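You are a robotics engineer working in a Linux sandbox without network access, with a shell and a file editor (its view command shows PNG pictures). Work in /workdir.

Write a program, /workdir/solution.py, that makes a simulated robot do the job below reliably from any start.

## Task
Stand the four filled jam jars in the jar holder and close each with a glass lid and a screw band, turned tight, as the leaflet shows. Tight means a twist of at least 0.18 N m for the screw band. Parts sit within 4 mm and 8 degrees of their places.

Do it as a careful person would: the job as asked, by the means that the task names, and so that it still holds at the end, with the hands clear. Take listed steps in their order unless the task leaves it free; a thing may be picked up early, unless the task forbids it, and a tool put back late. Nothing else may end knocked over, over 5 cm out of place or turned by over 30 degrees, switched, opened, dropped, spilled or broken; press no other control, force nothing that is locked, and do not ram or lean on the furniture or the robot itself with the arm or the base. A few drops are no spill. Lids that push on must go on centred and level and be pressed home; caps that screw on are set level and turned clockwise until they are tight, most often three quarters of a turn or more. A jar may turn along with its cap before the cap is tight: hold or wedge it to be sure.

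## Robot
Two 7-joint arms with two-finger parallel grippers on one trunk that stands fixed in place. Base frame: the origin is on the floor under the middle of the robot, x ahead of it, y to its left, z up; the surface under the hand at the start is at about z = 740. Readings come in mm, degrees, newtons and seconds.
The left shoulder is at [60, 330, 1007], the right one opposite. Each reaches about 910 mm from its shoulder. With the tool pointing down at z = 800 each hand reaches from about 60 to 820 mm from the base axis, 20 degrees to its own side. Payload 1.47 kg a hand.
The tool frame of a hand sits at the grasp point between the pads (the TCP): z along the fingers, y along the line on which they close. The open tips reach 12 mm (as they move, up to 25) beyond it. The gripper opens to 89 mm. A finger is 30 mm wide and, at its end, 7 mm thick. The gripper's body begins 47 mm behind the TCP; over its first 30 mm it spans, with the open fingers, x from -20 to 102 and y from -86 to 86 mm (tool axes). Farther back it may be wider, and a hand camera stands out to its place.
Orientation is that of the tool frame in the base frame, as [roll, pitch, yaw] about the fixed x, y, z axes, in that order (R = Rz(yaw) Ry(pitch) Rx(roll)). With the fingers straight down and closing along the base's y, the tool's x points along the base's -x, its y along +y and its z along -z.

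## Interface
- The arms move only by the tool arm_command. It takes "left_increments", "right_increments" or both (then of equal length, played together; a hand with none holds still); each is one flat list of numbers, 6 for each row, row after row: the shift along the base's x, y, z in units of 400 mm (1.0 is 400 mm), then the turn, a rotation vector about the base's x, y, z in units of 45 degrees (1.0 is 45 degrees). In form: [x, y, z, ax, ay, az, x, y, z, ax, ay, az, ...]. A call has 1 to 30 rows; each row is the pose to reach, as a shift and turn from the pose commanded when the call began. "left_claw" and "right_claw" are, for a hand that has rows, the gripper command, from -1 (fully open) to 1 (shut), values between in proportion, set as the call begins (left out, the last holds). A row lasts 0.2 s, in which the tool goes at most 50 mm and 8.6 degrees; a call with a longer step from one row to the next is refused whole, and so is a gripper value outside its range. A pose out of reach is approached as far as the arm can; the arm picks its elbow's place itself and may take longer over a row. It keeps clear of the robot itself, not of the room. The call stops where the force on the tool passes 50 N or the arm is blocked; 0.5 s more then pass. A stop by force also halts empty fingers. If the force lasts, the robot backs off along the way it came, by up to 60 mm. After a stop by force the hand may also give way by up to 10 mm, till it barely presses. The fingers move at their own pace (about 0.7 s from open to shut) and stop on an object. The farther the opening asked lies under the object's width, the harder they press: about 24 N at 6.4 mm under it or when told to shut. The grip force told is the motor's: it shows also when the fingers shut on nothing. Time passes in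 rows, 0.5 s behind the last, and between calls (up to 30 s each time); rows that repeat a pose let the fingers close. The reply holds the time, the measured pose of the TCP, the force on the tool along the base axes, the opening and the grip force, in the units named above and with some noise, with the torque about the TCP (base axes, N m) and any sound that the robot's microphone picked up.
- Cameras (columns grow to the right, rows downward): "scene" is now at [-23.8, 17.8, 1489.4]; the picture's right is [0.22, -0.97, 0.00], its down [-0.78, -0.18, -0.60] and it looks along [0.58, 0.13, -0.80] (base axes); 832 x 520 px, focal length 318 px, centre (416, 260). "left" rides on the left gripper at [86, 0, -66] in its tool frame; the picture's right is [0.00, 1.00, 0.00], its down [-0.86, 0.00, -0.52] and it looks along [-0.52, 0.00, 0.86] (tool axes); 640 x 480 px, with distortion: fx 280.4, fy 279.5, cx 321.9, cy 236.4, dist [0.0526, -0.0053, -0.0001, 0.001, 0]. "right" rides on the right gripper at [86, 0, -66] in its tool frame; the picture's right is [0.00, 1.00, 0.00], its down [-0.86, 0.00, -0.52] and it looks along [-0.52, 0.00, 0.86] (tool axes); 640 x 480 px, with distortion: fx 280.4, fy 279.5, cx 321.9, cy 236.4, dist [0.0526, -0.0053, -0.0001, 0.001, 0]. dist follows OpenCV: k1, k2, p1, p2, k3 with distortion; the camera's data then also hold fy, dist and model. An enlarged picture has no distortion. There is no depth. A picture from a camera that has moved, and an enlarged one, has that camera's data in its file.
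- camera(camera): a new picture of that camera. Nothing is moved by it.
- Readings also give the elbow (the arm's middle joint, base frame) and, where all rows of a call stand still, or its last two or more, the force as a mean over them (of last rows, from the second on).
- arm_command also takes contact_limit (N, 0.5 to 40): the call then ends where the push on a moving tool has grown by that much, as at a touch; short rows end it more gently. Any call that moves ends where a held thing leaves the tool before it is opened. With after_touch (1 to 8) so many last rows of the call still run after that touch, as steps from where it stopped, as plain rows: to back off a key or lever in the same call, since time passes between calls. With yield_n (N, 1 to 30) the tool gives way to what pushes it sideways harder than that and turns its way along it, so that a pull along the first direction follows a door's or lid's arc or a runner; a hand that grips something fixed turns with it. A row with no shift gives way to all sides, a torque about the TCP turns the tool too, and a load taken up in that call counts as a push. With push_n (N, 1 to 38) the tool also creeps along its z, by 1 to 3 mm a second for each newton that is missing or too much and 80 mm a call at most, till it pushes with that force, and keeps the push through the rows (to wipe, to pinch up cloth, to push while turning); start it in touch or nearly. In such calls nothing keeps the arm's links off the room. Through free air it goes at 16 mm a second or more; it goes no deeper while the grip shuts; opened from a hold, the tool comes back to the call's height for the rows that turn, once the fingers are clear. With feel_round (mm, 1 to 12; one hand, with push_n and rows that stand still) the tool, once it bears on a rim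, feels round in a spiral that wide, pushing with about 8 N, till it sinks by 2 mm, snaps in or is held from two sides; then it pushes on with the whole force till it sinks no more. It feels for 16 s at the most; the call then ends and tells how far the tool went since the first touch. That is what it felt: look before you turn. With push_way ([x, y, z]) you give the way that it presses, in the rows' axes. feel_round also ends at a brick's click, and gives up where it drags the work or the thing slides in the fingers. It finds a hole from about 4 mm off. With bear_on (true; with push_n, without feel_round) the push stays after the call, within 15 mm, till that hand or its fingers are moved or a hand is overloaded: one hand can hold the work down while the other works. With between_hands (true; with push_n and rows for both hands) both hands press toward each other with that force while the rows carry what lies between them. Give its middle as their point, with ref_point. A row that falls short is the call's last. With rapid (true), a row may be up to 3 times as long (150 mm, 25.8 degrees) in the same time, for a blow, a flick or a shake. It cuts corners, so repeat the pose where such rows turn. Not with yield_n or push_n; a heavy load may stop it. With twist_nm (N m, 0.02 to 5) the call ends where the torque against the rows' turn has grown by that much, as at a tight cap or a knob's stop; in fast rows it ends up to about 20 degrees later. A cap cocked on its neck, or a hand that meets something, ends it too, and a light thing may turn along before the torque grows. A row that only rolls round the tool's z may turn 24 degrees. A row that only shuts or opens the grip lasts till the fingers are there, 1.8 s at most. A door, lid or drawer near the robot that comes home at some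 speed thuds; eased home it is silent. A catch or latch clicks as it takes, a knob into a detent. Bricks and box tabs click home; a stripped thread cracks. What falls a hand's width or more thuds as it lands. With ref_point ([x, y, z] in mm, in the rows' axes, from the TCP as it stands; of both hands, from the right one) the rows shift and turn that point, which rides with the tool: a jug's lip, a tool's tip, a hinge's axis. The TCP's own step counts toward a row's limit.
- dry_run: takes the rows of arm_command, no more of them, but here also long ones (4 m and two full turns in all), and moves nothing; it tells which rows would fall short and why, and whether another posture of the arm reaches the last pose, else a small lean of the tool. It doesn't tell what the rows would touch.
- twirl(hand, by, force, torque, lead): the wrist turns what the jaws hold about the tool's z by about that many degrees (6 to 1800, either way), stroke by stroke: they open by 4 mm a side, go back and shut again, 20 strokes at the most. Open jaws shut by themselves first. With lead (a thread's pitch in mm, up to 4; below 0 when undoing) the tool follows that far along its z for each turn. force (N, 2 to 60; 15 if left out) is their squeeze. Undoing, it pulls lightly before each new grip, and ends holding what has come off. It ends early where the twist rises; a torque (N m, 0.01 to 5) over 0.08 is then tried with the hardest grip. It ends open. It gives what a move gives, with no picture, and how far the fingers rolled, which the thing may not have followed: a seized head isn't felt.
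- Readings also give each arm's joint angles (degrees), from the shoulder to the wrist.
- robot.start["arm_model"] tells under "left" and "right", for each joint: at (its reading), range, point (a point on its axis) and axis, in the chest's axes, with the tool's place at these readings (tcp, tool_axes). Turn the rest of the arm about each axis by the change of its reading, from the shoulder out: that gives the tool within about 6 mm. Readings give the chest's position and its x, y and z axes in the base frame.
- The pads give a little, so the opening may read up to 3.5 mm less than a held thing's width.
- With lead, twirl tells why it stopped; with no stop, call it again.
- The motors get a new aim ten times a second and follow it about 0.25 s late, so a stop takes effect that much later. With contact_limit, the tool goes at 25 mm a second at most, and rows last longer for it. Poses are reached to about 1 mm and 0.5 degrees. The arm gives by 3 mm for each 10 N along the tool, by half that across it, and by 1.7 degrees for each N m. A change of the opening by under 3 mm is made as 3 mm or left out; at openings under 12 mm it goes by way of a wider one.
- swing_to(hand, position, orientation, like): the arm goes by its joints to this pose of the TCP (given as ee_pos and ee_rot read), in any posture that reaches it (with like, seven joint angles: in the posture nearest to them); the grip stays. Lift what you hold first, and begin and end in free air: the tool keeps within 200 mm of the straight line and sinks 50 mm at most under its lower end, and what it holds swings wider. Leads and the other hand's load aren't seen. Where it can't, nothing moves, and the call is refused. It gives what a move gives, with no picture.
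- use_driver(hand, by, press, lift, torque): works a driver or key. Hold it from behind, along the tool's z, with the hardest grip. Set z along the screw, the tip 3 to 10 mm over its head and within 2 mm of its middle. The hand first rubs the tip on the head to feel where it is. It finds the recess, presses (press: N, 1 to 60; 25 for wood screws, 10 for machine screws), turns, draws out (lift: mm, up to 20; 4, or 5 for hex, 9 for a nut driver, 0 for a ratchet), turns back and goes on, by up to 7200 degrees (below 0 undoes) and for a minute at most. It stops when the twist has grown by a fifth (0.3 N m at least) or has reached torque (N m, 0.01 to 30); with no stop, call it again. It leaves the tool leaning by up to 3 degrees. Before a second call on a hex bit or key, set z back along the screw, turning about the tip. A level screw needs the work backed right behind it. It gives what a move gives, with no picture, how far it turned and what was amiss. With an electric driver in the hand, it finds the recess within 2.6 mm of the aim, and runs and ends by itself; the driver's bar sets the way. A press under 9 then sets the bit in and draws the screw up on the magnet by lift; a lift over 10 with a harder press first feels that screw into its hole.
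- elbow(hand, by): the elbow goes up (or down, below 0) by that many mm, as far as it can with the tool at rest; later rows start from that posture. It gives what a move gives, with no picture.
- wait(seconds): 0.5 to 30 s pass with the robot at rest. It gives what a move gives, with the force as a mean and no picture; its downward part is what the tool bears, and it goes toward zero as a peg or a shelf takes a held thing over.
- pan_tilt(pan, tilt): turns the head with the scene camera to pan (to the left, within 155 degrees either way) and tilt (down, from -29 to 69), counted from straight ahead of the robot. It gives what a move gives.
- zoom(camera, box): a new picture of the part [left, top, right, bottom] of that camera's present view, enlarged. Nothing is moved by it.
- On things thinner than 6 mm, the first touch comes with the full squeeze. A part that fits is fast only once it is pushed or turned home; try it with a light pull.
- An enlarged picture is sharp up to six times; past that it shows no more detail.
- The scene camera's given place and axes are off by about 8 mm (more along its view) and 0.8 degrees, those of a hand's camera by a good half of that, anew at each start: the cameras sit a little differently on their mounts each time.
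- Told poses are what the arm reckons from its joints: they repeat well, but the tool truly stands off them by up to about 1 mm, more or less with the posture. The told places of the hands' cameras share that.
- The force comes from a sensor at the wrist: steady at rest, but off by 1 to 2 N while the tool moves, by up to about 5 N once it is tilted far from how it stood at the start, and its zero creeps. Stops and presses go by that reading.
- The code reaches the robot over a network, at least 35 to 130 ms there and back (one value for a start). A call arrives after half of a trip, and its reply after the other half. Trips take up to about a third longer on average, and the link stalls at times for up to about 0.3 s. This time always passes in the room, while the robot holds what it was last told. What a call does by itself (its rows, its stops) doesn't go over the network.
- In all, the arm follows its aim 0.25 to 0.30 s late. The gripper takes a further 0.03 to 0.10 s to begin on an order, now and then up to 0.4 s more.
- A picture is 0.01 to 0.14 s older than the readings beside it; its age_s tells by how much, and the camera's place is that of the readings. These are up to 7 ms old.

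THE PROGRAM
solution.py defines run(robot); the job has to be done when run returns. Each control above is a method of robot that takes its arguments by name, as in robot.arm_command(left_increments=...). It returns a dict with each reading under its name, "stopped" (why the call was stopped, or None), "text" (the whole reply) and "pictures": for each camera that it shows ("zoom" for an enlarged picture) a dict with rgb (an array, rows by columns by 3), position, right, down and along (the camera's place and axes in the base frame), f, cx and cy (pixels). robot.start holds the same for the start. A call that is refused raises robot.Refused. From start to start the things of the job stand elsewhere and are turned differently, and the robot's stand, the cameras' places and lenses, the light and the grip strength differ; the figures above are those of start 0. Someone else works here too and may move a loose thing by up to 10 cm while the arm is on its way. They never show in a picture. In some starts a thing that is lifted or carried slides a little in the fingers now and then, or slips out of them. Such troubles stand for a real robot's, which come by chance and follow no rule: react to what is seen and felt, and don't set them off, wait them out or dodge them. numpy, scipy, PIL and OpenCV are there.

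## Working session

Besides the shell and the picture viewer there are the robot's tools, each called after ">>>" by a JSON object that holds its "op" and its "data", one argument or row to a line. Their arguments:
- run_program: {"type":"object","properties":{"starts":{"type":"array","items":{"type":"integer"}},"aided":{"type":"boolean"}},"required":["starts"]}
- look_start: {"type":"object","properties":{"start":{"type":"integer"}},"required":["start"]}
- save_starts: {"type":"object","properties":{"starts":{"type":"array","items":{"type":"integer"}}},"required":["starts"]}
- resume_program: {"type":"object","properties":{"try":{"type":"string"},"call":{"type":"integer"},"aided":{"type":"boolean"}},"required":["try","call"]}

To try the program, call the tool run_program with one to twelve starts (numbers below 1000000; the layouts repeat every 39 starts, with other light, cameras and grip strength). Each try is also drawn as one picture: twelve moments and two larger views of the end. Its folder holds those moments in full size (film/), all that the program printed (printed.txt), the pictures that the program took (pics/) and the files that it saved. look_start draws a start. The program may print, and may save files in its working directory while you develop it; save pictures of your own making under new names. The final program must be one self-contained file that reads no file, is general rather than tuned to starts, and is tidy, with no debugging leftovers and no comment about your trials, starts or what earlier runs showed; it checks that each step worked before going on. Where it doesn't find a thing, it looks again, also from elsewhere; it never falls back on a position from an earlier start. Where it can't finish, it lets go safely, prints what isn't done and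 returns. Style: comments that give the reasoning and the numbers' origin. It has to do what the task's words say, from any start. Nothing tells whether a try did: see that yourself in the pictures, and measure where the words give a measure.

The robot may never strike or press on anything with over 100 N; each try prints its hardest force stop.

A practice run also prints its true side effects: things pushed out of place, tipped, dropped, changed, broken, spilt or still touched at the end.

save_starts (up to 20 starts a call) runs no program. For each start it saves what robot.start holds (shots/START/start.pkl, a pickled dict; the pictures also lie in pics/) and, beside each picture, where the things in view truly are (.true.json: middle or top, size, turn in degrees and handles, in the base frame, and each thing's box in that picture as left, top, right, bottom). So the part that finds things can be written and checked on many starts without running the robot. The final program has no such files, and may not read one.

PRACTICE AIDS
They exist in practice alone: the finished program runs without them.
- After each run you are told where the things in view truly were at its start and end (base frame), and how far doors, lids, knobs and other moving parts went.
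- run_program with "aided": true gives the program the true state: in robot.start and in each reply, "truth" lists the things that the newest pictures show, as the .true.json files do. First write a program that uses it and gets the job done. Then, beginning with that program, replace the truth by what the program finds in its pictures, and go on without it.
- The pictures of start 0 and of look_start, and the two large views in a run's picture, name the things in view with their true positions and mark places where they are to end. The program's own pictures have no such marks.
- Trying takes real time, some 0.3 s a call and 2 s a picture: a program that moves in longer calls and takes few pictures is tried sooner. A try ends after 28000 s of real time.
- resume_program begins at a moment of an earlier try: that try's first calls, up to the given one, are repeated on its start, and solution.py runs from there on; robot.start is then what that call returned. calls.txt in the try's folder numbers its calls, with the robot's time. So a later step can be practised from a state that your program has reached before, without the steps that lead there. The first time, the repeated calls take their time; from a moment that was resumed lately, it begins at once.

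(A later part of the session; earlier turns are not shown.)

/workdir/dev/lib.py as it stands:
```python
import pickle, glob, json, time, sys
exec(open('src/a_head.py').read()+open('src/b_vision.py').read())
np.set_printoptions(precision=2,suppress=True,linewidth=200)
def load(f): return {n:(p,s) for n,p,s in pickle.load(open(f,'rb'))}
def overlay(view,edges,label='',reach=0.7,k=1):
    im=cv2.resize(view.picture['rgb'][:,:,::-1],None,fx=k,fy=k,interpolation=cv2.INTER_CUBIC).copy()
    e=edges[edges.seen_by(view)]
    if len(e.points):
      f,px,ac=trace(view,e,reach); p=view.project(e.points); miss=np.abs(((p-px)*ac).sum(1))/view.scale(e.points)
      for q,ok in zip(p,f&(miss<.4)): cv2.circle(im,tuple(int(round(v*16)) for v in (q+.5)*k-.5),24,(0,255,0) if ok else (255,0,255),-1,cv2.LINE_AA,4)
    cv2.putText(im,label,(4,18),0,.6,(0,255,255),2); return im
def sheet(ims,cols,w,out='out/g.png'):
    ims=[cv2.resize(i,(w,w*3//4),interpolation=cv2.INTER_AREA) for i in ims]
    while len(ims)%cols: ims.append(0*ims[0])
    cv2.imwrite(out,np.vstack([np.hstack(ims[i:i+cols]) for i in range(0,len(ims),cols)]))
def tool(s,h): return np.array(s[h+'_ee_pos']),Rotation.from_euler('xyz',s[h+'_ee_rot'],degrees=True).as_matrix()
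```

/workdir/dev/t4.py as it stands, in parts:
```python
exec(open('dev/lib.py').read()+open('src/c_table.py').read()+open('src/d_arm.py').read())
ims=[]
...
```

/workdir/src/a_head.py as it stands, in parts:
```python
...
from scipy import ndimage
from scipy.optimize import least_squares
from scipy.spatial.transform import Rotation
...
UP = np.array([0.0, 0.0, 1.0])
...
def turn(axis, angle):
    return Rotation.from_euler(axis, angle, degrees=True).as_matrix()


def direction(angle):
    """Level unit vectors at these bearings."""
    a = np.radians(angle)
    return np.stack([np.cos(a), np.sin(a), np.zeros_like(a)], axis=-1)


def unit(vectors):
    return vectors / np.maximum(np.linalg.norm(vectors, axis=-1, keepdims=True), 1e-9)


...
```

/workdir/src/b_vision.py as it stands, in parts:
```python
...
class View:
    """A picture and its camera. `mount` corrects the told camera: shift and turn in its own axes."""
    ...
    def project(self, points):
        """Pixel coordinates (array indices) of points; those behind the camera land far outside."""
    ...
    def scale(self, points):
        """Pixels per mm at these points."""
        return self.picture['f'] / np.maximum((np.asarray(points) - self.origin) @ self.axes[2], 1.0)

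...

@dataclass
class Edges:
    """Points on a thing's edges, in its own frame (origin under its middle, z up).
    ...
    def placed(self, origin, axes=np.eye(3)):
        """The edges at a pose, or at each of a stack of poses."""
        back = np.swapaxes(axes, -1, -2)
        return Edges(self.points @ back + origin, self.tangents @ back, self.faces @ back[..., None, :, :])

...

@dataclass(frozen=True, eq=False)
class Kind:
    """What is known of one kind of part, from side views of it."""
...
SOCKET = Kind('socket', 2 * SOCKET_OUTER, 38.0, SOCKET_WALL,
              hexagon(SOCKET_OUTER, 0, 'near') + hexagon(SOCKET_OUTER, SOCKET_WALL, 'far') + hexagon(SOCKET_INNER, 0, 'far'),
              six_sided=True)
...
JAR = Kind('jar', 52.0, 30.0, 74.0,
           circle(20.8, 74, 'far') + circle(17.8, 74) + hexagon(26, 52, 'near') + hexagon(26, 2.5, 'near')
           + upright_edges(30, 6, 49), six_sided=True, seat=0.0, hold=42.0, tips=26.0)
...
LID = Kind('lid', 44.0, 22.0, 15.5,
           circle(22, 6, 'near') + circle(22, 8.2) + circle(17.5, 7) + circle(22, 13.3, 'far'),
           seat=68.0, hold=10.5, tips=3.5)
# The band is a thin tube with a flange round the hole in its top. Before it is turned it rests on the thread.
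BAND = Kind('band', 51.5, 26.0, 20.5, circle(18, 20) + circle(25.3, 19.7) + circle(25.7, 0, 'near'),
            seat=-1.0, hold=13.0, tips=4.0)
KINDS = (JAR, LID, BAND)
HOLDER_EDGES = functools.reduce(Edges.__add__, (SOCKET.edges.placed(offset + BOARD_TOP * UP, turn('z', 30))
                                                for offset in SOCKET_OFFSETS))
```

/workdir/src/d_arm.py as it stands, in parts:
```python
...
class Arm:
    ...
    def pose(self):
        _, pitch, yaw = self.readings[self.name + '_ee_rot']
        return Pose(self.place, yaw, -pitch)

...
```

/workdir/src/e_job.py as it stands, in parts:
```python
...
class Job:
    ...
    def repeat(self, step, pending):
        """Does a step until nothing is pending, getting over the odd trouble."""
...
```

>>> {"op": "run_program", "data": {
  "starts": [0],
  "aided": true
}}

```text
start 0: the program ran to its end; ended at 108 s after 81 calls; force stops 0; side effects: jj jar is still touched; picture: runs/012_start0/film.png
truly, at the start (base frame, mm): filled jam jar middle [395.0, 267.0, 777.0], turned -42.0 degrees; glass jar lid middle [501.0, -114.0, 748.0], turned -170.0 degrees; filled jam jar middle [494.0, 257.0, 777.0], turned -145.0 degrees; glass jar lid middle [327.0, 113.0, 748.0], turned 173.0 degrees; filled jam jar middle [675.0, 262.0, 777.0], turned 166.0 degrees; glass jar lid middle [440.0, -3.0, 748.0], turned -156.0 degrees; filled jam jar middle [584.0, 418.0, 777.0], turned 105.0 degrees; glass jar lid middle [699.0, 67.0, 748.0], turned -67.0 degrees; screw band middle [406.0, 119.0, 750.0], turned 128.0 degrees; screw band middle [586.0, -144.0, 750.0], turned -36.0 degrees; screw band middle [706.0, -205.0, 750.0], turned 105.0 degrees; screw band middle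 [697.0, -79.0, 750.0], turned 139.0 degrees; sound rhubarb stick middle [537.0, -292.0, 757.0], turned 3.0 degrees; blemished rhubarb stick middle [537.0, -346.0, 757.0], turned -2.0 degrees; sound rhubarb stick middle [663.0, -292.0, 757.0], turned 0.0 degrees; sound rhubarb stick middle [537.0, -400.0, 757.0], turned 4.0 degrees
truly, at the end (base frame, mm): filled jam jar middle [395.0, 267.0, 777.0], turned -42.0 degrees; glass jar lid middle [501.0, -114.0, 748.0], turned -170.0 degrees; filled jam jar middle [494.0, 257.0, 777.0], turned -145.0 degrees; glass jar lid middle [327.0, 113.0, 748.0], turned 173.0 degrees; filled jam jar middle [675.0, 262.0, 777.0], turned 166.0 degrees; glass jar lid middle [440.0, -3.0, 748.0], turned -156.0 degrees; filled jam jar middle [300.0, 399.0, 1109.0], turned -60.0 degrees; glass jar lid middle [699.0, 67.0, 748.0], turned -67.0 degrees; screw band middle [406.0, 119.0, 750.0], turned 128.0 degrees; screw band middle [586.0, -144.0, 750.0], turned -36.0 degrees; screw band middle [706.0, -205.0, 750.0], turned 105.0 degrees; screw band middle [697.0, -79.0, 750.0], turned 139.0 degrees; sound rhubarb stick middle [537.0, -400.0, 757.0], turned 4.0 degrees; blemished rhubarb stick middle [537.0, -346.0, 757.0], turned -2.0 degrees; sound rhubarb stick middle [537.0, -454.0, 757.0], turned -3.0 degrees; sound rhubarb stick middle [537.0, -292.0, 757.0], turned 3.0 degrees
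Trying again: the jar does not go home.
Giving up: the left arm fell short.
0 of 4 jars are closed tight.
```

```bash
cd /workdir; sed -e 's/ el \[[^]]*\]//' -e 's/  */ /g' runs/012_start0/log.txt | cut -c1-230
cat > dev/show.py <<'EOF'
exec(open('dev/lib.py').read())
F=pickle.load(open(sys.argv[1]+'/fits.pkl','rb'))
K={k.name:k for k in (SOCKET,)+KINDS}
def getview(f):
    p=dict(f['pic']); p['rgb']=cv2.imdecode(p['rgb'],1); return View(p,f['mount'])
ims=[]
for i in map(int,sys.argv[4:]):
    f=F[i]; e=K[f['kind']].edges; e=e[e.points[:,2]>=f['zmin']].placed(f['p'],f['A']); v=getview(f)
    im=overlay(v,e,'',k=1)
    if f['who'].startswith('collect'):
        k=5; im=overlay(v,e,'',k=k); c=((v.project(f['p']+K[f['kind']].height/2*UP))*k).astype(int)+400
        im=cv2.copyMakeBorder(im,400,400,400,400,0)[c[1]-240:c[1]+240,c[0]-320:c[0]+320].copy()
    cv2.putText(im,'%d %s %.2f'%(i,f['who'],f['share']),(4,18),0,.6,(0,255,255),2); ims.append(im)
sheet(ims,int(sys.argv[2]),int(sys.argv[3]))
EOF
```

```text
[0] OVERVIEW 
[1] swing l [ 300.3 400.3 1119.8] [-179.8 0. -59.8] F [0.3, -0.3, -0.4] gap 88.9 q [-15 -42 0 127 0 95 -75] t 5.3 
[2] swing r [ 299.8 -400.1 1120. ] [-179.9 -0.1 60. ] F [0.2, 0.0, 0.1] gap 88.9 q [-15 -42 0 127 0 95 -75] t 7.8 
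[5] zoom {'3.35 times; it has an f, cx and cy of its own': ''}
[6] zoom {'3.35 times; it has an f, cx and cy of its own': ''}
[7] zoom {'4.14 times; it has an f, cx and cy of its own': ''}
[8] zoom {'4.14 times; it has an f, cx and cy of its own': ''}
[9] arm_c r [530.3 12. 899.8] [179.9 0.2 136.7] F [-0.1, 0.1, -0.2] gap 88.9 q [ 18 26 21 95 -11 60 -93] t 14.8 {"right joints allow a turn about the tool's z of": [310.0, -100.0]}
[11] zoom {'1.81 times; it has an f, cx and cy of its own': ''}
[12] arm_c r [593.6 7.9 900.4] [-180. 0. 37.1] F [0.1, 0.2, -0.2] gap 88.9 q [29 35 4 79 -2 65 -3] t 18.7 {"right joints allow a turn about the tool's z of": [190.0, -190.0]}
[14] zoom {'1.77 times; it has an f, cx and cy of its own': ''}
[15] arm_c r [609.5 70.1 899.4] [179.8 -0.1 -63.3] F [0.2, 0.1, 0.2] gap 88.9 q [ 42 48 -11 57 9 75 95] t 22.5 {"right joints allow a turn about the tool's z of": [90.0, -290.0]}
[17] zoom {'1.96 times; it has an f, cx and cy of its own': ''}
[17] CAL [572.5, 80.0, 0.0, 0.0, 0.0, 0.0, 0.0, 0.0, 0.0] -> [569.53, 85.29, 0.08, 2.43, -2.24, -4.9, 0.09, -0.16, -0.16] share 0.98
[18] swing r [ 299.8 -399.6 1119.7] [179.8 -0.1 59.7] F [0.0, -0.2, 0.1] gap 88.9 q [-15 -42 0 127 0 95 -75] t 27.0 
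[19] arm_c l [610.1 56.4 900.9] [ 179.8 0.3 -125.7] F [-0.1, -0.4, -0.7] gap 88.9 q [ 13 32 17 84 -10 64 -93] t 31.7 {"left joints allow a turn about the tool's z of": [90.0, -290.0]}
[21] zoom {'1.88 times; it has an f, cx and cy of its own': ''}
[22] arm_c l [547.7 39.8 899.2] [179.9 -0.2 -26. ] F [0.2, 0.1, 0.2] gap 88.9 q [27 22 3 99 -1 58 5] t 36.5 {"left joints allow a turn about the tool's z of": [190.0, -180.0]}
[24] zoom {'1.89 times; it has an f, cx and cy of its own': ''}
[25] arm_c l [521.4 98.6 899.7] [179.9 0. 74.7] F [-0.3, 0.0, -0.5] gap 88.9 q [ 35 12 -9 112 2 54 99] t 40.2 {"left joints allow a turn about the tool's z of": [280.0, -80.0]}
[27] zoom {'1.85 times; it has an f, cx and cy of its own': ''}
[27] CAL [564.53, 90.29, 0.0, 0.0, 0.0, 0.0, 0.0, 0.0, 0.0] -> [566.72, 87.84, 0.66, -4.56, -0.36, -0.78, -0.49, 0.77, -0.89] share 0.69
[27] CAL [-20.3, 18.36, -14.37, 0.0, 0.0, 0.0] -> [-0.21, 3.8, 11.99, -0.83, -1.25, -0.66] share 0.97
[27] FIT#0 collect<prepare band share 0.87 at [695.5 -74.9 740. ] moved [0.5 0.1 0. ] [-0. -0. 3.4] 0.1s ('err', [-1.5, 4.1, 0.3], 'tilt', 0)
[27] FIT#1 collect<prepare band share 0.83 at [ 585.5 -141.4 740. ] moved [0.5 1.1 0. ] [ 0. -0. -7.8] 0.1s ('err', [-0.5, 2.6, 0.3], 'tilt', 0)
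[27] FIT#2 collect<prepare band share 0.83 at [ 706.3 -201.4 740. ] moved [1.3 1.1 0. ] [-0. -0. -3.5] 0.1s ('err', [0.3, 3.6, 0.3], 'tilt', 0)
[27] FIT#3 collect<prepare band share 0.90 at [402.5 119.8 740. ] moved [-2.5 -0.2 0. ] [ 0. -0. -6.8] 0.1s ('err', [-3.5, 0.8, 0.3], 'tilt', 0)
[27] FIT#4 collect<prepare lid share 0.68 at [323.2 112.8 740. ] moved [ 0.7 0.3 -0. ] [ 0. 0. -0.2] 0.1s ('err', [-3.8, -0.2, -0.3], 'tilt', 0)
[27] FIT#5 collect<prepare lid share 0.66 at [437.9 -2.3 740. ] moved [ 0.4 0.2 -0. ] [ 0. -0. 1.6] 0.1s ('err', [-2.1, 0.7, -0.3], 'tilt', 0)
[27] FIT#6 collect<prepare lid share 0.71 at [ 499.7 -111.9 740. ] moved [-0.3 0.6 -0. ] [-0. 0. -2.6] 0.1s ('err', [-1.3, 2.1, -0.3], 'tilt', 0)
[27] FIT#7 collect<prepare lid share 0.70 at [695.3 70.9 740. ] moved [ 0.3 0.9 -0. ] [-0. 0. -1.6] 0.1s ('err', [-3.7, 3.9, -0.3], 'tilt', 0)
[27] FIT#8 collect<prepare jar share 0.78 at [577.5 421.1 740. ] moved [15. 8.6 -0. ] [ 0. -0. -14.9] 1.3s ('err', [-6.5, 3.1, -0.0], 'tilt', 0)
[27] FIT#9 collect<prepare jar share 0.70 at [670.6 266.1 740. ] moved [15.6 6.1 0. ] [ 0. -0. -13.3] 1.7s ('err', [-4.4, 4.1, 0.0], 'tilt', 0)
[27] FIT#10 collect<prepare jar share 0.72 at [488.2 258.8 740. ] moved [-1.8 -1.2 0. ] [ -0. 0. -24.5] 1.0s ('err', [-5.8, 1.8, 0.0], 'tilt', 0)
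[27] FIT#11 collect<prepare jar share 0.70 at [390.2 267.2 740. ] moved [-2.3 -2.8 0. ] [ 0. -0. 18.9] 1.5s ('err', [-4.8, 0.2, 0.0], 'tilt', 0)
[27] PICK left ('jar', [578.0, 421.0, 740.0], -15) ('pose', 105, 0)
[28] arm_c l [521.6 98.3 900. ] [179.9 0. 74.5] F [-0.2, 0.0, -0.6] gap 64.0 q [ 35 12 -9 112 2 54 99] t 49.7 {"left joints allow a turn about the tool's z of": [280.0, -80.0]}
[29] arm_c l [577. 420.7 900.5] [-179.5 0. 105.1] F [0.2, 0.0, -0.3] gap 64.0 q [ 12 16 -24 109 8 56 89] t 52.3 {"left joints allow a turn about the tool's z of": [270.0, -90.0]}
[30] arm_c l [578.2 421.9 846.2] [180. 0. 105.1] F [-0.2, 0.0, -0.1] gap 64.0 q [ 11 20 -23 113 10 48 87] t 53.4 {"left joints allow a turn about the tool's z of": [280.0, -120.0]}
[32] zoom {'2.15 times; it has an f, cx and cy of its own': ''}
[32] FIT#12 measure<reach_round jar share 0.63 at [585.4 418.9 740.9] moved [ 8.2 -0.2 0.9] [-1.2 -0.6 4.6] 0.1s ('err', [1.2, 1.7, 0.8], 'tilt', 0)
[32] PICK left ('jar', [585.0, 419.0, 740.0], -10) ('pose', 110, 0)
[33] arm_c l [585. 418.9 846.2] [179.9 0. 109.5] F [0.1, 0.4, -0.7] gap 64.0 q [ 12 21 -23 111 11 48 91] t 54.8 {"left joints allow a turn about the tool's z of": [280.0, -110.0]}
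[35] zoom {'2.15 times; it has an f, cx and cy of its own': ''}
[35] FIT#13 measure<reach_round jar share 0.89 at [589.1 418.4 741.5] moved [3.7 0.2 1.5] [-0.6 -0.4 -4.2] 0.1s ('err', [5.0, 0.9, 1.5], 'tilt', 0)
[36] arm_c l [589.7 418.7 842.1] [179.9 0.1 105.6] F [-0.1, -0.3, -0.2] gap 64.0 q [ 11 22 -23 110 11 48 88] t 56.1 {"left joints allow a turn about the tool's z of": [280.0, -110.0]}
[37] arm_c l [588.8 418.4 787.8] [179.9 0.1 105.7] F [-0.2, -0.1, -0.4] gap 64.0 q [ 10 28 -21 112 15 41 85] t 59.5 lim 4 {"left joints allow a turn about the tool's z of": [310.0, -120.0]}
[38] arm_c l [588.6 417.9 788. ] [179.9 -0.4 105.2] F [0.0, 0.2, -0.1] gap 52.1 q [ 10 28 -21 112 14 41 86] t 61.4 {"left joints allow a turn about the tool's z of": [310.0, -120.0]}
[39] arm_c l [588. 417.6 899.6] [179.9 -0.4 105.2] F [-0.1, 0.4, -2.8] gap 52.1 q [ 13 17 -24 107 8 56 90] t 63.1 {"left joints allow a turn about the tool's z of": [270.0, -90.0]}
[41] zoom {'1.52 times; it has an f, cx and cy of its own': ''}
[41] FIT#14 measure_load<pick jar share 0.69 at [586.8 420.8 852.2] moved [3.1 0.4 0.6] [ 0. -0.7 0. ] 0.1s ('err', [-1.1, 1.1, 0.2], 'tilt', 0)
[41] PUT_ON left [612.0, 134.0, 754.0] ('pose', 91, -0.7)
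[42] arm_c l [613.5 77.5 899.8] [180. 1. 90.7] F [-0.8, 0.3, -2.4] gap 52.1 q [ 32 30 -10 87 7 62 110] t 66.2 {"left joints allow a turn about the tool's z of": [310.0, -70.0]}
[44] zoom {'2.76 times; it has an f, cx and cy of its own': ''}
[44] FIT#15 measure<put_on socket share 0.88 at [612.8 130. 755.4] moved [-1.6 -4.1 1.4] [ 2.4 0.6 -0.3] 0.1s 
[44] SET_DOWN left [612.8, 130.0, 754.0] 
[45] arm_c l [613.1 126.6 900.7] [179.9 0.6 90.7] F [-0.7, -0.2, -3.1] gap 52.1 q [ 29 26 -12 93 6 60 106] t 67.6 {"left joints allow a turn about the tool's z of": [310.0, -90.0]}
[46] arm_c l [614.3 128.1 834.9] [-179.7 0.6 90.2] F [0.0, -0.4, -2.5] gap 52.1 q [ 29 31 -11 96 8 52 104] t 68.7 {"left joints allow a turn about the tool's z of": [310.0, -90.0]}
[48] zoom {'1.48 times; it has an f, cx and cy of its own': ''}
[48] FIT#16 measure_load<set_down jar share 0.69 at [613.4 131.3 790.5] moved [0.6 0.3 3. ] [-0.2 3.5 0.1] 0.1s ('err', [0.4, 4.5, 4.4], 'tilt', 1)
[49] arm_c l [613.3 124.4 819.8] [179.7 -2.8 90.2] F [0.0, -0.3, -3.2] gap 52.1 q [ 31 33 -12 96 5 51 108] t 70.1 {"left joints allow a turn about the tool's z of": [310.0, -90.0]}
[50] arm_c l [614.3 125.6 817.9] [179.8 -2.8 90.4] F [1.8, 1.7, -1.8] gap 52.1 q [ 31 33 -12 96 5 51 108] t 71.5 lim 5 stopped in row 4 (left hand): the force on the tool changed by as much as was asked; the commanded pose now li 
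[51] arm_c l [612.3 122.1 831.3] [-179.6 -2.8 90.3] F [-0.2, 0.4, -2.9] gap 52.1 q [ 31 33 -12 95 5 54 108] t 72.6 {"left joints allow a turn about the tool's z of": [310.0, -90.0]}
[53] zoom {'1.43 times; it has an f, cx and cy of its own': ''}
[53] FIT#17 measure_load<set_down jar share 0.72 at [611. 128.5 786.1] moved [ 0.6 0.3 -1.1] [ 0.1 -3.8 0.1] 0.1s ('err', [-1.6, 2.1, 3.0], 'tilt', 3)
[54] arm_c l [613.5 126.7 821.9] [-180. 0.6 90.3] F [-0.1, 0.3, -2.6] gap 52.1 q [ 29 32 -11 97 8 50 105] t 74.0 {"left joints allow a turn about the tool's z of": [320.0, -90.0]}
[55] arm_c l [614.9 128.8 816.3] [180. 0.8 90.3] F [0.1, 1.9, -2.7] gap 52.1 q [ 28 33 -10 97 8 49 104] t 75.6 lim 5 stopped in row 5 (left hand): the force on the tool changed by as much as was asked; the commanded pose now li {"
[56] arm_c l [615.7 129.6 814.6] [179.8 0.8 90.4] F [0.4, 1.0, -2.7] gap 52.1 q [ 28 33 -10 97 8 49 104] t 77.2 lim 10 stopped in row 5 (left hand): the force on the tool changed by as much as was asked; the commanded pose now li 
[57] arm_c l [615.7 129.7 802.1] [179.6 0.3 90.5] F [-2.2, 5.7, 8.6] gap 52.1 q [ 29 34 -11 98 8 47 104] t 79.5 lim 15 {"left joints allow a turn about the tool's z of": [320.0, -90.0]}
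[58] arm_c l [612. 124.8 825. ] [-179.7 1.8 90.2] F [-0.6, 0.5, -2.9] gap 52.1 q [ 28 32 -10 97 9 50 104] t 80.5 {"left joints allow a turn about the tool's z of": [320.0, -90.0]}
[59] arm_c l [613.7 124.8 832.7] [-179.9 0.7 90.3] F [-0.5, 0.7, -3.0] gap 52.1 q [ 29 31 -11 97 8 51 105] t 81.3 {"left joints allow a turn about the tool's z of": [320.0, -90.0]}
[61] zoom {'1.46 times; it has an f, cx and cy of its own': ''}
[61] FIT#18 measure_load<set_down jar share 0.67 at [612.9 124.8 789.8] moved [-3.6 -0.1 2.6] [-0.1 4.3 0. ] 0.1s ('err', [-1.1, 1.4, 4.7], 'tilt', 1)
[62] arm_c l [614.1 127.2 819.4] [-179.9 -3.2 90.4] F [0.4, 0.1, -2.8] gap 52.1 q [ 31 33 -12 95 5 52 108] t 82.7 {"left joints allow a turn about the tool's z of": [310.0, -90.0]}
[63] arm_c l [614.8 128.2 806. ] [179.6 -3.2 90.2] F [3.8, -0.1, -4.8] gap 52.1 q [ 31 34 -12 96 5 49 108] t 84.8 lim 5 stopped in row 7 (left hand): the force on the tool changed by as much as was asked; the commanded pose now li
[64] arm_c l [614.7 128. 803.2] [179.7 -3.3 90.2] F [3.9, -0.1, -3.6] gap 52.1 q [ 31 35 -12 96 5 49 108] t 86.6 lim 10 stopped in row 6 (left hand): the force on the tool changed by as much as was asked; the commanded pose now li
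[65] arm_c l [615.1 128. 803.1] [-180. -3.3 90.4] F [2.9, 0.5, -2.8] gap 52.1 q [ 31 35 -12 96 5 50 108] t 88.5 lim 15 stopped in row 5 (left hand): the force on the tool changed by as much as was asked; the commanded pose now li 
[66] arm_c l [612. 126.1 829.6] [-179.4 -3.8 90.4] F [0.5, 0.3, -2.5] gap 52.1 q [ 32 33 -12 95 4 54 108] t 89.5 {"left joints allow a turn about the tool's z of": [310.0, -90.0]}
[68] zoom {'1.43 times; it has an f, cx and cy of its own': ''}
[68] FIT#19 measure_load<set_down jar share 0.66 at [610.6 131.2 784. ] moved [ 1.7 0.2 -2.8] [ 0.1 4.2 -0.1] 0.1s ('err', [-1.0, 5.6, 1.9], 'tilt', 4)
[69] arm_c l [613.4 122.6 821.8] [179.9 -7.5 90.5] F [0.7, 0.4, -2.6] gap 52.1 q [ 34 35 -14 93 1 55 112] t 90.7 {"left joints allow a turn about the tool's z of": [310.0, -90.0]}
[70] arm_c l [613.5 122.8 819. ] [179.9 -7.6 90.6] F [0.9, 2.1, -2.1] gap 52.1 q [ 34 35 -14 93 1 54 112] t 92.0 lim 5 stopped in row 4 (left hand): the force on the tool changed by as much as was asked; the commanded pose now li 
[70] TROUBLE in set_down the jar does not go home
[70] TROUBLE in put_on the jar does not go home
[70] RECOVER
[70] SET_ASIDE left 
[70] SET_DOWN left [340.0, -60.0, 740.0] 
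[71] arm_c l [612.9 122.1 899.8] [-179.8 -7.3 90.4] F [0.5, 0.2, -3.3] gap 52.1 q [ 34 29 -14 88 0 65 111] t 93.3 {"left joints allow a turn about the tool's z of": [310.0, -70.0]}
[72] arm_c l [337.6 -67.7 900.2] [179.9 -7.6 65.8] F [0.6, 0.7, -3.1] gap 52.1 q [ 58 10 0 115 -7 58 127] t 96.0 {"left joints allow a turn about the tool's z of": [310.0, -50.0]}
[73] arm_c l [337.6 -68.2 800.2] [-179.8 -7.7 65.4] F [0.2, 0.3, -2.3] gap 52.1 q [ 57 20 0 120 -9 44 129] t 97.3 {"left joints allow a turn about the tool's z of": [340.0, -50.0]}
[75] zoom {'1.44 times; it has an f, cx and cy of its own': ''}
[75] FIT#20 measure_load<set_down jar share 0.64 at [340.3 -59.9 756.4] moved [ 0.5 -0.1 1.4] [0.1 3.3 0. ] 0.1s ('err', [3.3, 7.9, 4.4], 'tilt', 8)
[76] arm_c l [337.7 -71. 791.8] [179.9 -10.6 65.9] F [-1.0, 3.9, 6.2] gap 52.1 q [ 59 22 -1 118 -11 46 132] t 98.7 {"left joints allow a turn about the tool's z of": [340.0, -90.0]}
[77] arm_c l [337.9 -71.4 791.8] [179.9 -10.7 65.5] F [-1.0, 6.0, 14.1] gap 52.1 q [ 59 22 -1 118 -11 46 132] t 99.6 {"left joints allow a turn about the tool's z of": [340.0, -90.0]}
[77] TROUBLE in set_down the left arm fell short
[77] TROUBLE in set_aside the left arm fell short
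[77] TROUBLE in recover the left arm fell short
[78] arm_c l [334.5 -69.2 890.6] [-179.8 -11.1 65.4] F [0.5, 0.2, -3.4] gap 52.1 q [ 59 12 0 113 -10 60 130] t 101.1 {"left joints allow a turn about the tool's z of": [310.0, -50.0]}
[79] arm_c l [338.1 -71.8 900. ] [-180. -10.6 65.4] F [0.2, 0.7, -2.9] gap 52.1 q [ 59 11 0 112 -9 61 129] t 102.0 {"left joints allow a turn about the tool's z of": [310.0, -50.0]}
[80] arm_c l [ 316.5 -39.7 1007.7] [-180. 0.1 -54.9] F [0.3, 0.2, -2.9] gap 52.1 q [ 54 -5 0 115 0 69 0] t 106.0 {"left joints allow a turn about the tool's z of": [170.0, -170.0]}
[81] swing l [ 299.3 400.4 1119.6] [179.9 0. -59.9] F [0.3, -0.1, -2.5] gap 52.1 q [-15 -42 0 127 0 95 -75] t 108.4 
```

```bash
cd /workdir; ls runs/012_start0; python dev/show.py runs/012_start0 4 480 8 9 4 0 12 13 14 15 16 17 18 20
```

```text
cal17.pkl
cal27.pkl
calls.txt
film
film.png
fits.pkl
log.txt
pics
printed.txt
solution.py
```

View /workdir/out/g.png

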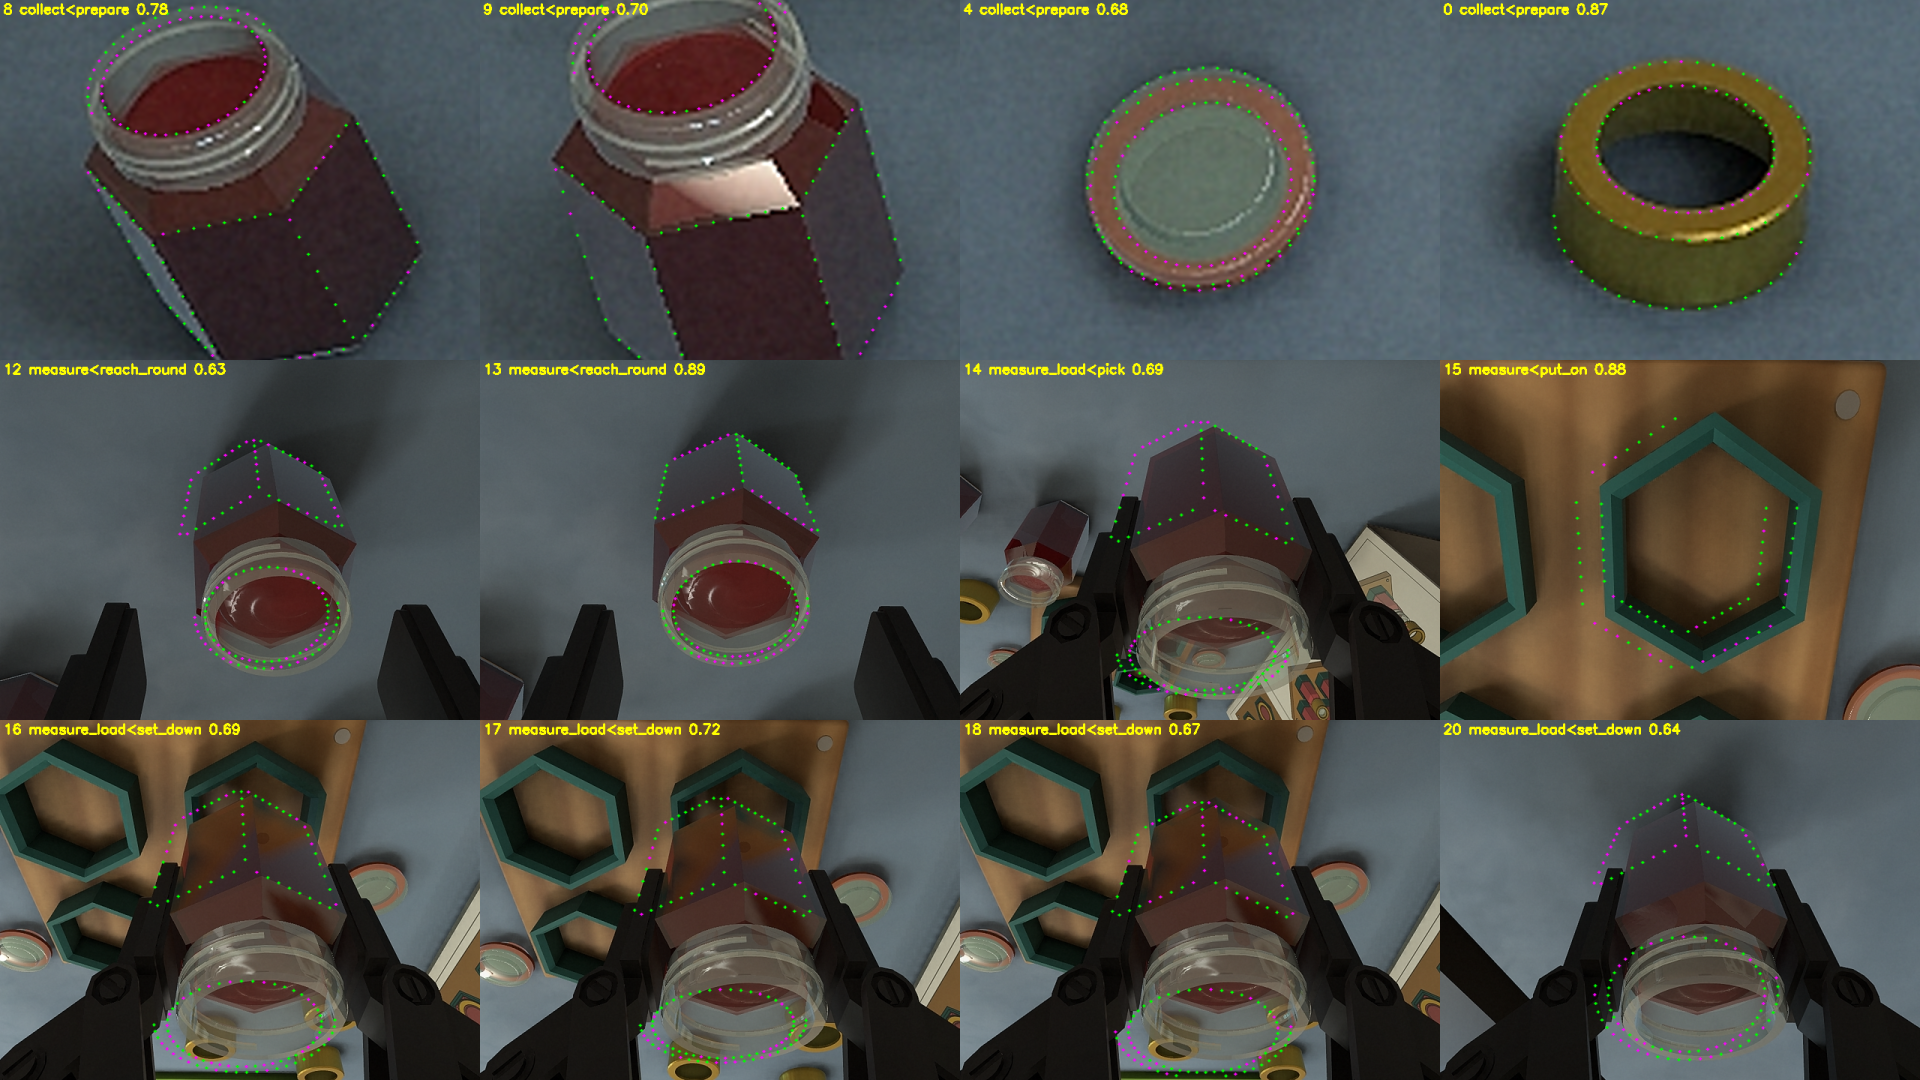

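```bash
cd /workdir; python - <<'EOF'
s=open('src/b_vision.py').read()
a=s.index('@dataclass\nclass Edges'); b=s.index('@dataclass(frozen=True, eq=False)\nclass Kind')
s=s[:a]+'''RUN = 6  # edge points come in runs of this many, each along about 12 mm of one edge


@dataclass
class Edges:
    """Points on a thing's edges, in its own frame (origin under its middle, z up).

    A point can be seen where one of its two `faces` (normals) looks toward the camera.
    """
    points: np.ndarray
    tangents: np.ndarray
    faces: np.ndarray

    def __add__(self, other):
        return Edges(np.vstack([self.points, other.points]), np.vstack([self.tangents, other.tangents]),
                     np.vstack([self.faces, other.faces]))

    def above(self, z):
        keep = np.repeat(self.points[:, 2].reshape(-1, RUN).mean(1) > z, RUN)
        return Edges(self.points[keep], self.tangents[keep], self.faces[keep])

    def placed(self, origin, axes):
        return Edges(self.points @ axes.T + origin, self.tangents @ axes.T, self.faces @ axes.T)


def rim(points, bearings, z, side):
    """A level edge; side says where it shows: 'near' to or 'far' from the camera, or 'all' round."""
    out = direction(bearings)
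    normal = {'near': out, 'far': -out, 'all': 0 * out + UP}[side]
    return Edges(points + z * UP, direction(bearings + 90), np.stack([normal, normal], 1))


def circle(radius, z, side):
    bearings = (np.arange(12 * RUN) + 0.5) * 30 / RUN
    return rim(radius * direction(bearings), bearings, z, side)


def hexagon(apothem, z, side):
    """With a corner toward x. The corners themselves are left out."""
    bearings = np.repeat(30 + np.arange(6) * 60.0, 2 * RUN)
    offsets = np.tile(np.linspace(-0.48, 0.48, 2 * RUN), 6)[:, None]
    return rim(apothem * (direction(bearings) + offsets * direction(bearings + 90)), bearings, z, side)


def upright_edges(radius, low, high):
    """The six standing edges of a hexagonal body with a corner toward x."""
    bearings = np.repeat(np.arange(6) * 60.0, 2 * RUN)
    points = radius * direction(bearings) + np.tile(np.linspace(low, high, 2 * RUN), 6)[:, None] * UP
    return Edges(points, 0 * points + UP, np.stack([direction(bearings - 30), direction(bearings + 30)], 1))


class Contrast:
    """Scores from 0 to 1 how well a picture, blurred by `blur` mm near a point, bears out a thing's edges.

    The step in colour across the edge is averaged over each run, where grain and clutter cancel
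    out. A run counts half at a step of `half`, and never over 1, so glints can't outvote the rest.
    """

    def __init__(self, view, edges, near, blur, half):
        self.view, self.edges, self.half = view, edges, half
        sigma = max(blur * float(view.scale(near)), 0.8)
        self.blur = sigma / float(view.scale(near))
        tones = view.tones(sigma) * sigma * math.sqrt(2 * math.pi)  # slopes then read as the height of the step
        self.slopes = np.gradient(tones, axis=1), np.gradient(tones, axis=0)

    def __call__(self, origins, axes):
        """For a stack of poses."""
        edges, back = self.edges, np.swapaxes(axes, 1, 2)
        sight = unit((self.view.origin - origins)[:, None] @ axes - edges.points[RUN // 2::RUN])
        facing = (edges.faces[RUN // 2::RUN] * sight[:, :, None]).sum(-1).max(-1)
        weights = np.clip(facing / 0.1, 0, 1)
        runs = weights.any(0)
        points, tangents = edges.points[np.repeat(runs, RUN)], edges.tangents[np.repeat(runs, RUN)]
        pixels = self.view.project(points @ back + origins[:, None])
        along = unit(self.view.project((points + 0.2 * tangents) @ back + origins[:, None]) - pixels)
        right, down = (cv2.remap(slope, pixels.astype(np.float32), None, cv2.INTER_LINEAR) for slope in self.slopes)
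        across = right * along[..., 1:] - down * along[..., :1]
        steps = np.linalg.norm(across.reshape(len(origins), -1, RUN, 3).mean(2), axis=-1)
        return (weights[:, runs] * steps / (steps + self.half)).sum(1) / weights.sum(1)


def climb(score, start, spread, stride):
    """The top of the hill of score(stack of numbers) that `start` stands on.

    Each number is held lightly to within `spread` of where it began; `stride` is the hill's width.
    """
    free = np.flatnonzero(spread)
    strides = np.eye(len(start))[free] * stride
    probes = 0.2 * np.vstack([np.zeros(len(free)), np.eye(len(free)), -np.eye(len(free))])

    def loss(steps):
        shifts = (steps + probes) @ strides
        values = 0.005 * ((shifts[:, free] / spread[free]) ** 2).sum(1) - score(start + shifts)
        return values[0], (values[1:1 + len(free)] - values[1 + len(free):]) / 0.4

    return start + minimize(loss, np.zeros(len(free)), jac=True, method='L-BFGS-B',
                            options={'maxfun': 30, 'ftol': 1e-5}).x @ strides


def locate(view, edges, origin, axes, search, spread):
    """Finds a thing near a given pose. Returns its origin, its axes and its score.

    The six numbers are shifts along and turns about the thing's own axes. A raster of half-width
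    `search` is tried first; the best few are then refined, each number by about `spread`.
    """
    def poses(numbers):
        return origin + numbers[..., :3] @ axes.T, axes @ turn('xyz', numbers[..., 3:])

    coarse, fine, judge = (Contrast(view, edges, origin, blur, half) for blur, half in ((0.7, 0.12), (0.35, 0.3), (0.35, 0.1)))
    lever = np.array([1, 1, 1, *[57.3 / np.linalg.norm(edges.points, axis=1).mean()] * 3])  # degrees to a mm
    steps = 2.2 * coarse.blur * lever
    counts = np.ceil(np.array(search) / steps)
    trials = steps * np.array(list(itertools.product(*(np.arange(-n, n + 1) for n in counts))))
    scores = np.concatenate([coarse(*poses(batch)) for batch in np.array_split(trials, len(trials) // 500 + 1)])
    rivals = []
    for _ in range(4):  # neighbouring edges of one part can mimic each other
        numbers = trials[scores.argmax()]
        scores[(np.abs(trials - numbers) <= 1.1 * steps).all(1)] = -1
        for contrast in (coarse, fine):
            numbers = climb(lambda stack: contrast(*poses(stack)), numbers, np.array(spread), contrast.blur * lever)
        rivals.append(numbers)
    scores = judge(*poses(np.array(rivals)))
    return *poses(rivals[scores.argmax()]), float(scores.max())


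'''+s[b:]
s=s.replace("circle(17.8, 74) +","circle(17.8, 74, 'all') +").replace("circle(22, 8.2) + circle(17.5, 7) +","circle(22, 8.2, 'all') + circle(17.5, 7, 'all') +").replace("circle(18, 20) + circle(25.3, 19.7) +","circle(18, 20, 'all') + circle(25.3, 19.7, 'all') +")
s+='''

def sight_holder(view, centre, yaw, search):
    """Where this view, taken at its word, has points of the holder; None if it doesn't show the holder."""
    origin, axes, score = locate(view, HOLDER_EDGES, centre, turn('z', yaw), (search, search, 0, 0, 0, 1.5), (8, 8, 12, 2, 2, 2))
    return view.project(HOLDER_EDGES.points[::2 * RUN] @ axes.T + origin) if score > 0.6 else None


def fit_mount(views, sightings, centre, yaw, spread):
    """The holder's x, y and yaw and the camera's mount that explain the sightings; each may be off by `spread`."""
    def residuals(change):
        points = HOLDER_EDGES.points[::2 * RUN] @ turn('z', yaw + change[2]).T + centre + [*change[:2], 0]
        misses = [(View(view.picture, change[3:]).project(points) - pixels) / view.scale(points)[:, None]
                  for view, pixels in zip(views, sightings)]
        return np.r_[np.ravel(misses), change / spread]

    change = least_squares(residuals, np.zeros(9), x_scale=spread).x
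    return centre + [*change[:2], 0], yaw + change[2], change[3:]
'''
open('src/b_vision.py','w').write(s)
s=open('src/a_head.py').read()
s=s.replace('import least_squares','import least_squares, minimize')
open('src/a_head.py','w').write(s)

s=open('dev/lib.py').read()
a=s.index('def overlay'); b=s.index('def sheet')
s=s[:a]+'''def overlay(view,edges,label='',k=1):
    im=cv2.resize(view.picture['rgb'][:,:,::-1],None,fx=k,fy=k,interpolation=cv2.INTER_CUBIC).copy()
    vis=(edges.faces*unit(view.origin-edges.points)[:,None]).sum(-1).max(-1)>.03
    for q in view.project(edges.points[vis]): cv2.circle(im,tuple(int(round(v*16)) for v in (q+.5)*k-.5),18,(0,255,0),-1,cv2.LINE_AA,4)
    cv2.putText(im,label,(4,18),0,.6,(0,255,255),2); return im
def frompics(run,i):
    f=glob.glob(run+'/pics/%03d_*.json'%i)[0]; j=json.load(open(f)); return j,f
'''+s[b:]
open('dev/lib.py','w').write(s)
EOF
ls runs/012_start0/pics | head -50 | tr '\n' ' '; cat runs/012_start0/pics/$(ls runs/012_start0/pics | grep zoom.json | sed -n 8p)
```

```text
000_left.json 000_left.png 000_right.json 000_right.png 000_scene.json 000_scene.png 005_scene.json 005_scene.png 006_zoom.json 006_zoom.png 007_zoom.json 007_zoom.png 008_zoom.json 008_zoom.png 009_zoom.json 009_zoom.png 012_right.json 012_right.png 013_zoom.json 013_zoom.png 015_right.json 015_right.png 016_zoom.json 016_zoom.png 019_right.json 019_right.png 020_zoom.json 020_zoom.png 024_left.json 024_left.png 025_zoom.json 025_zoom.png 027_left.json 027_left.png 028_zoom.json 028_zoom.png 031_left.json 031_left.png 032_zoom.json 032_zoom.png 037_left.json 037_left.png 038_zoom.json 038_zoom.png 041_left.json 041_left.png 042_zoom.json 042_zoom.png 048_left.json 048_left.png {"position": [560.3, -15.0, 966.4], "right": [-0.8121, 0.5836, 0.0034], "down":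 [0.4996, 0.692, 0.521], "along": [0.3017, 0.4248, -0.8536], "f": 527.2, "cx": 195.2, "cy": 320.9, "age_s": 0.02}
```

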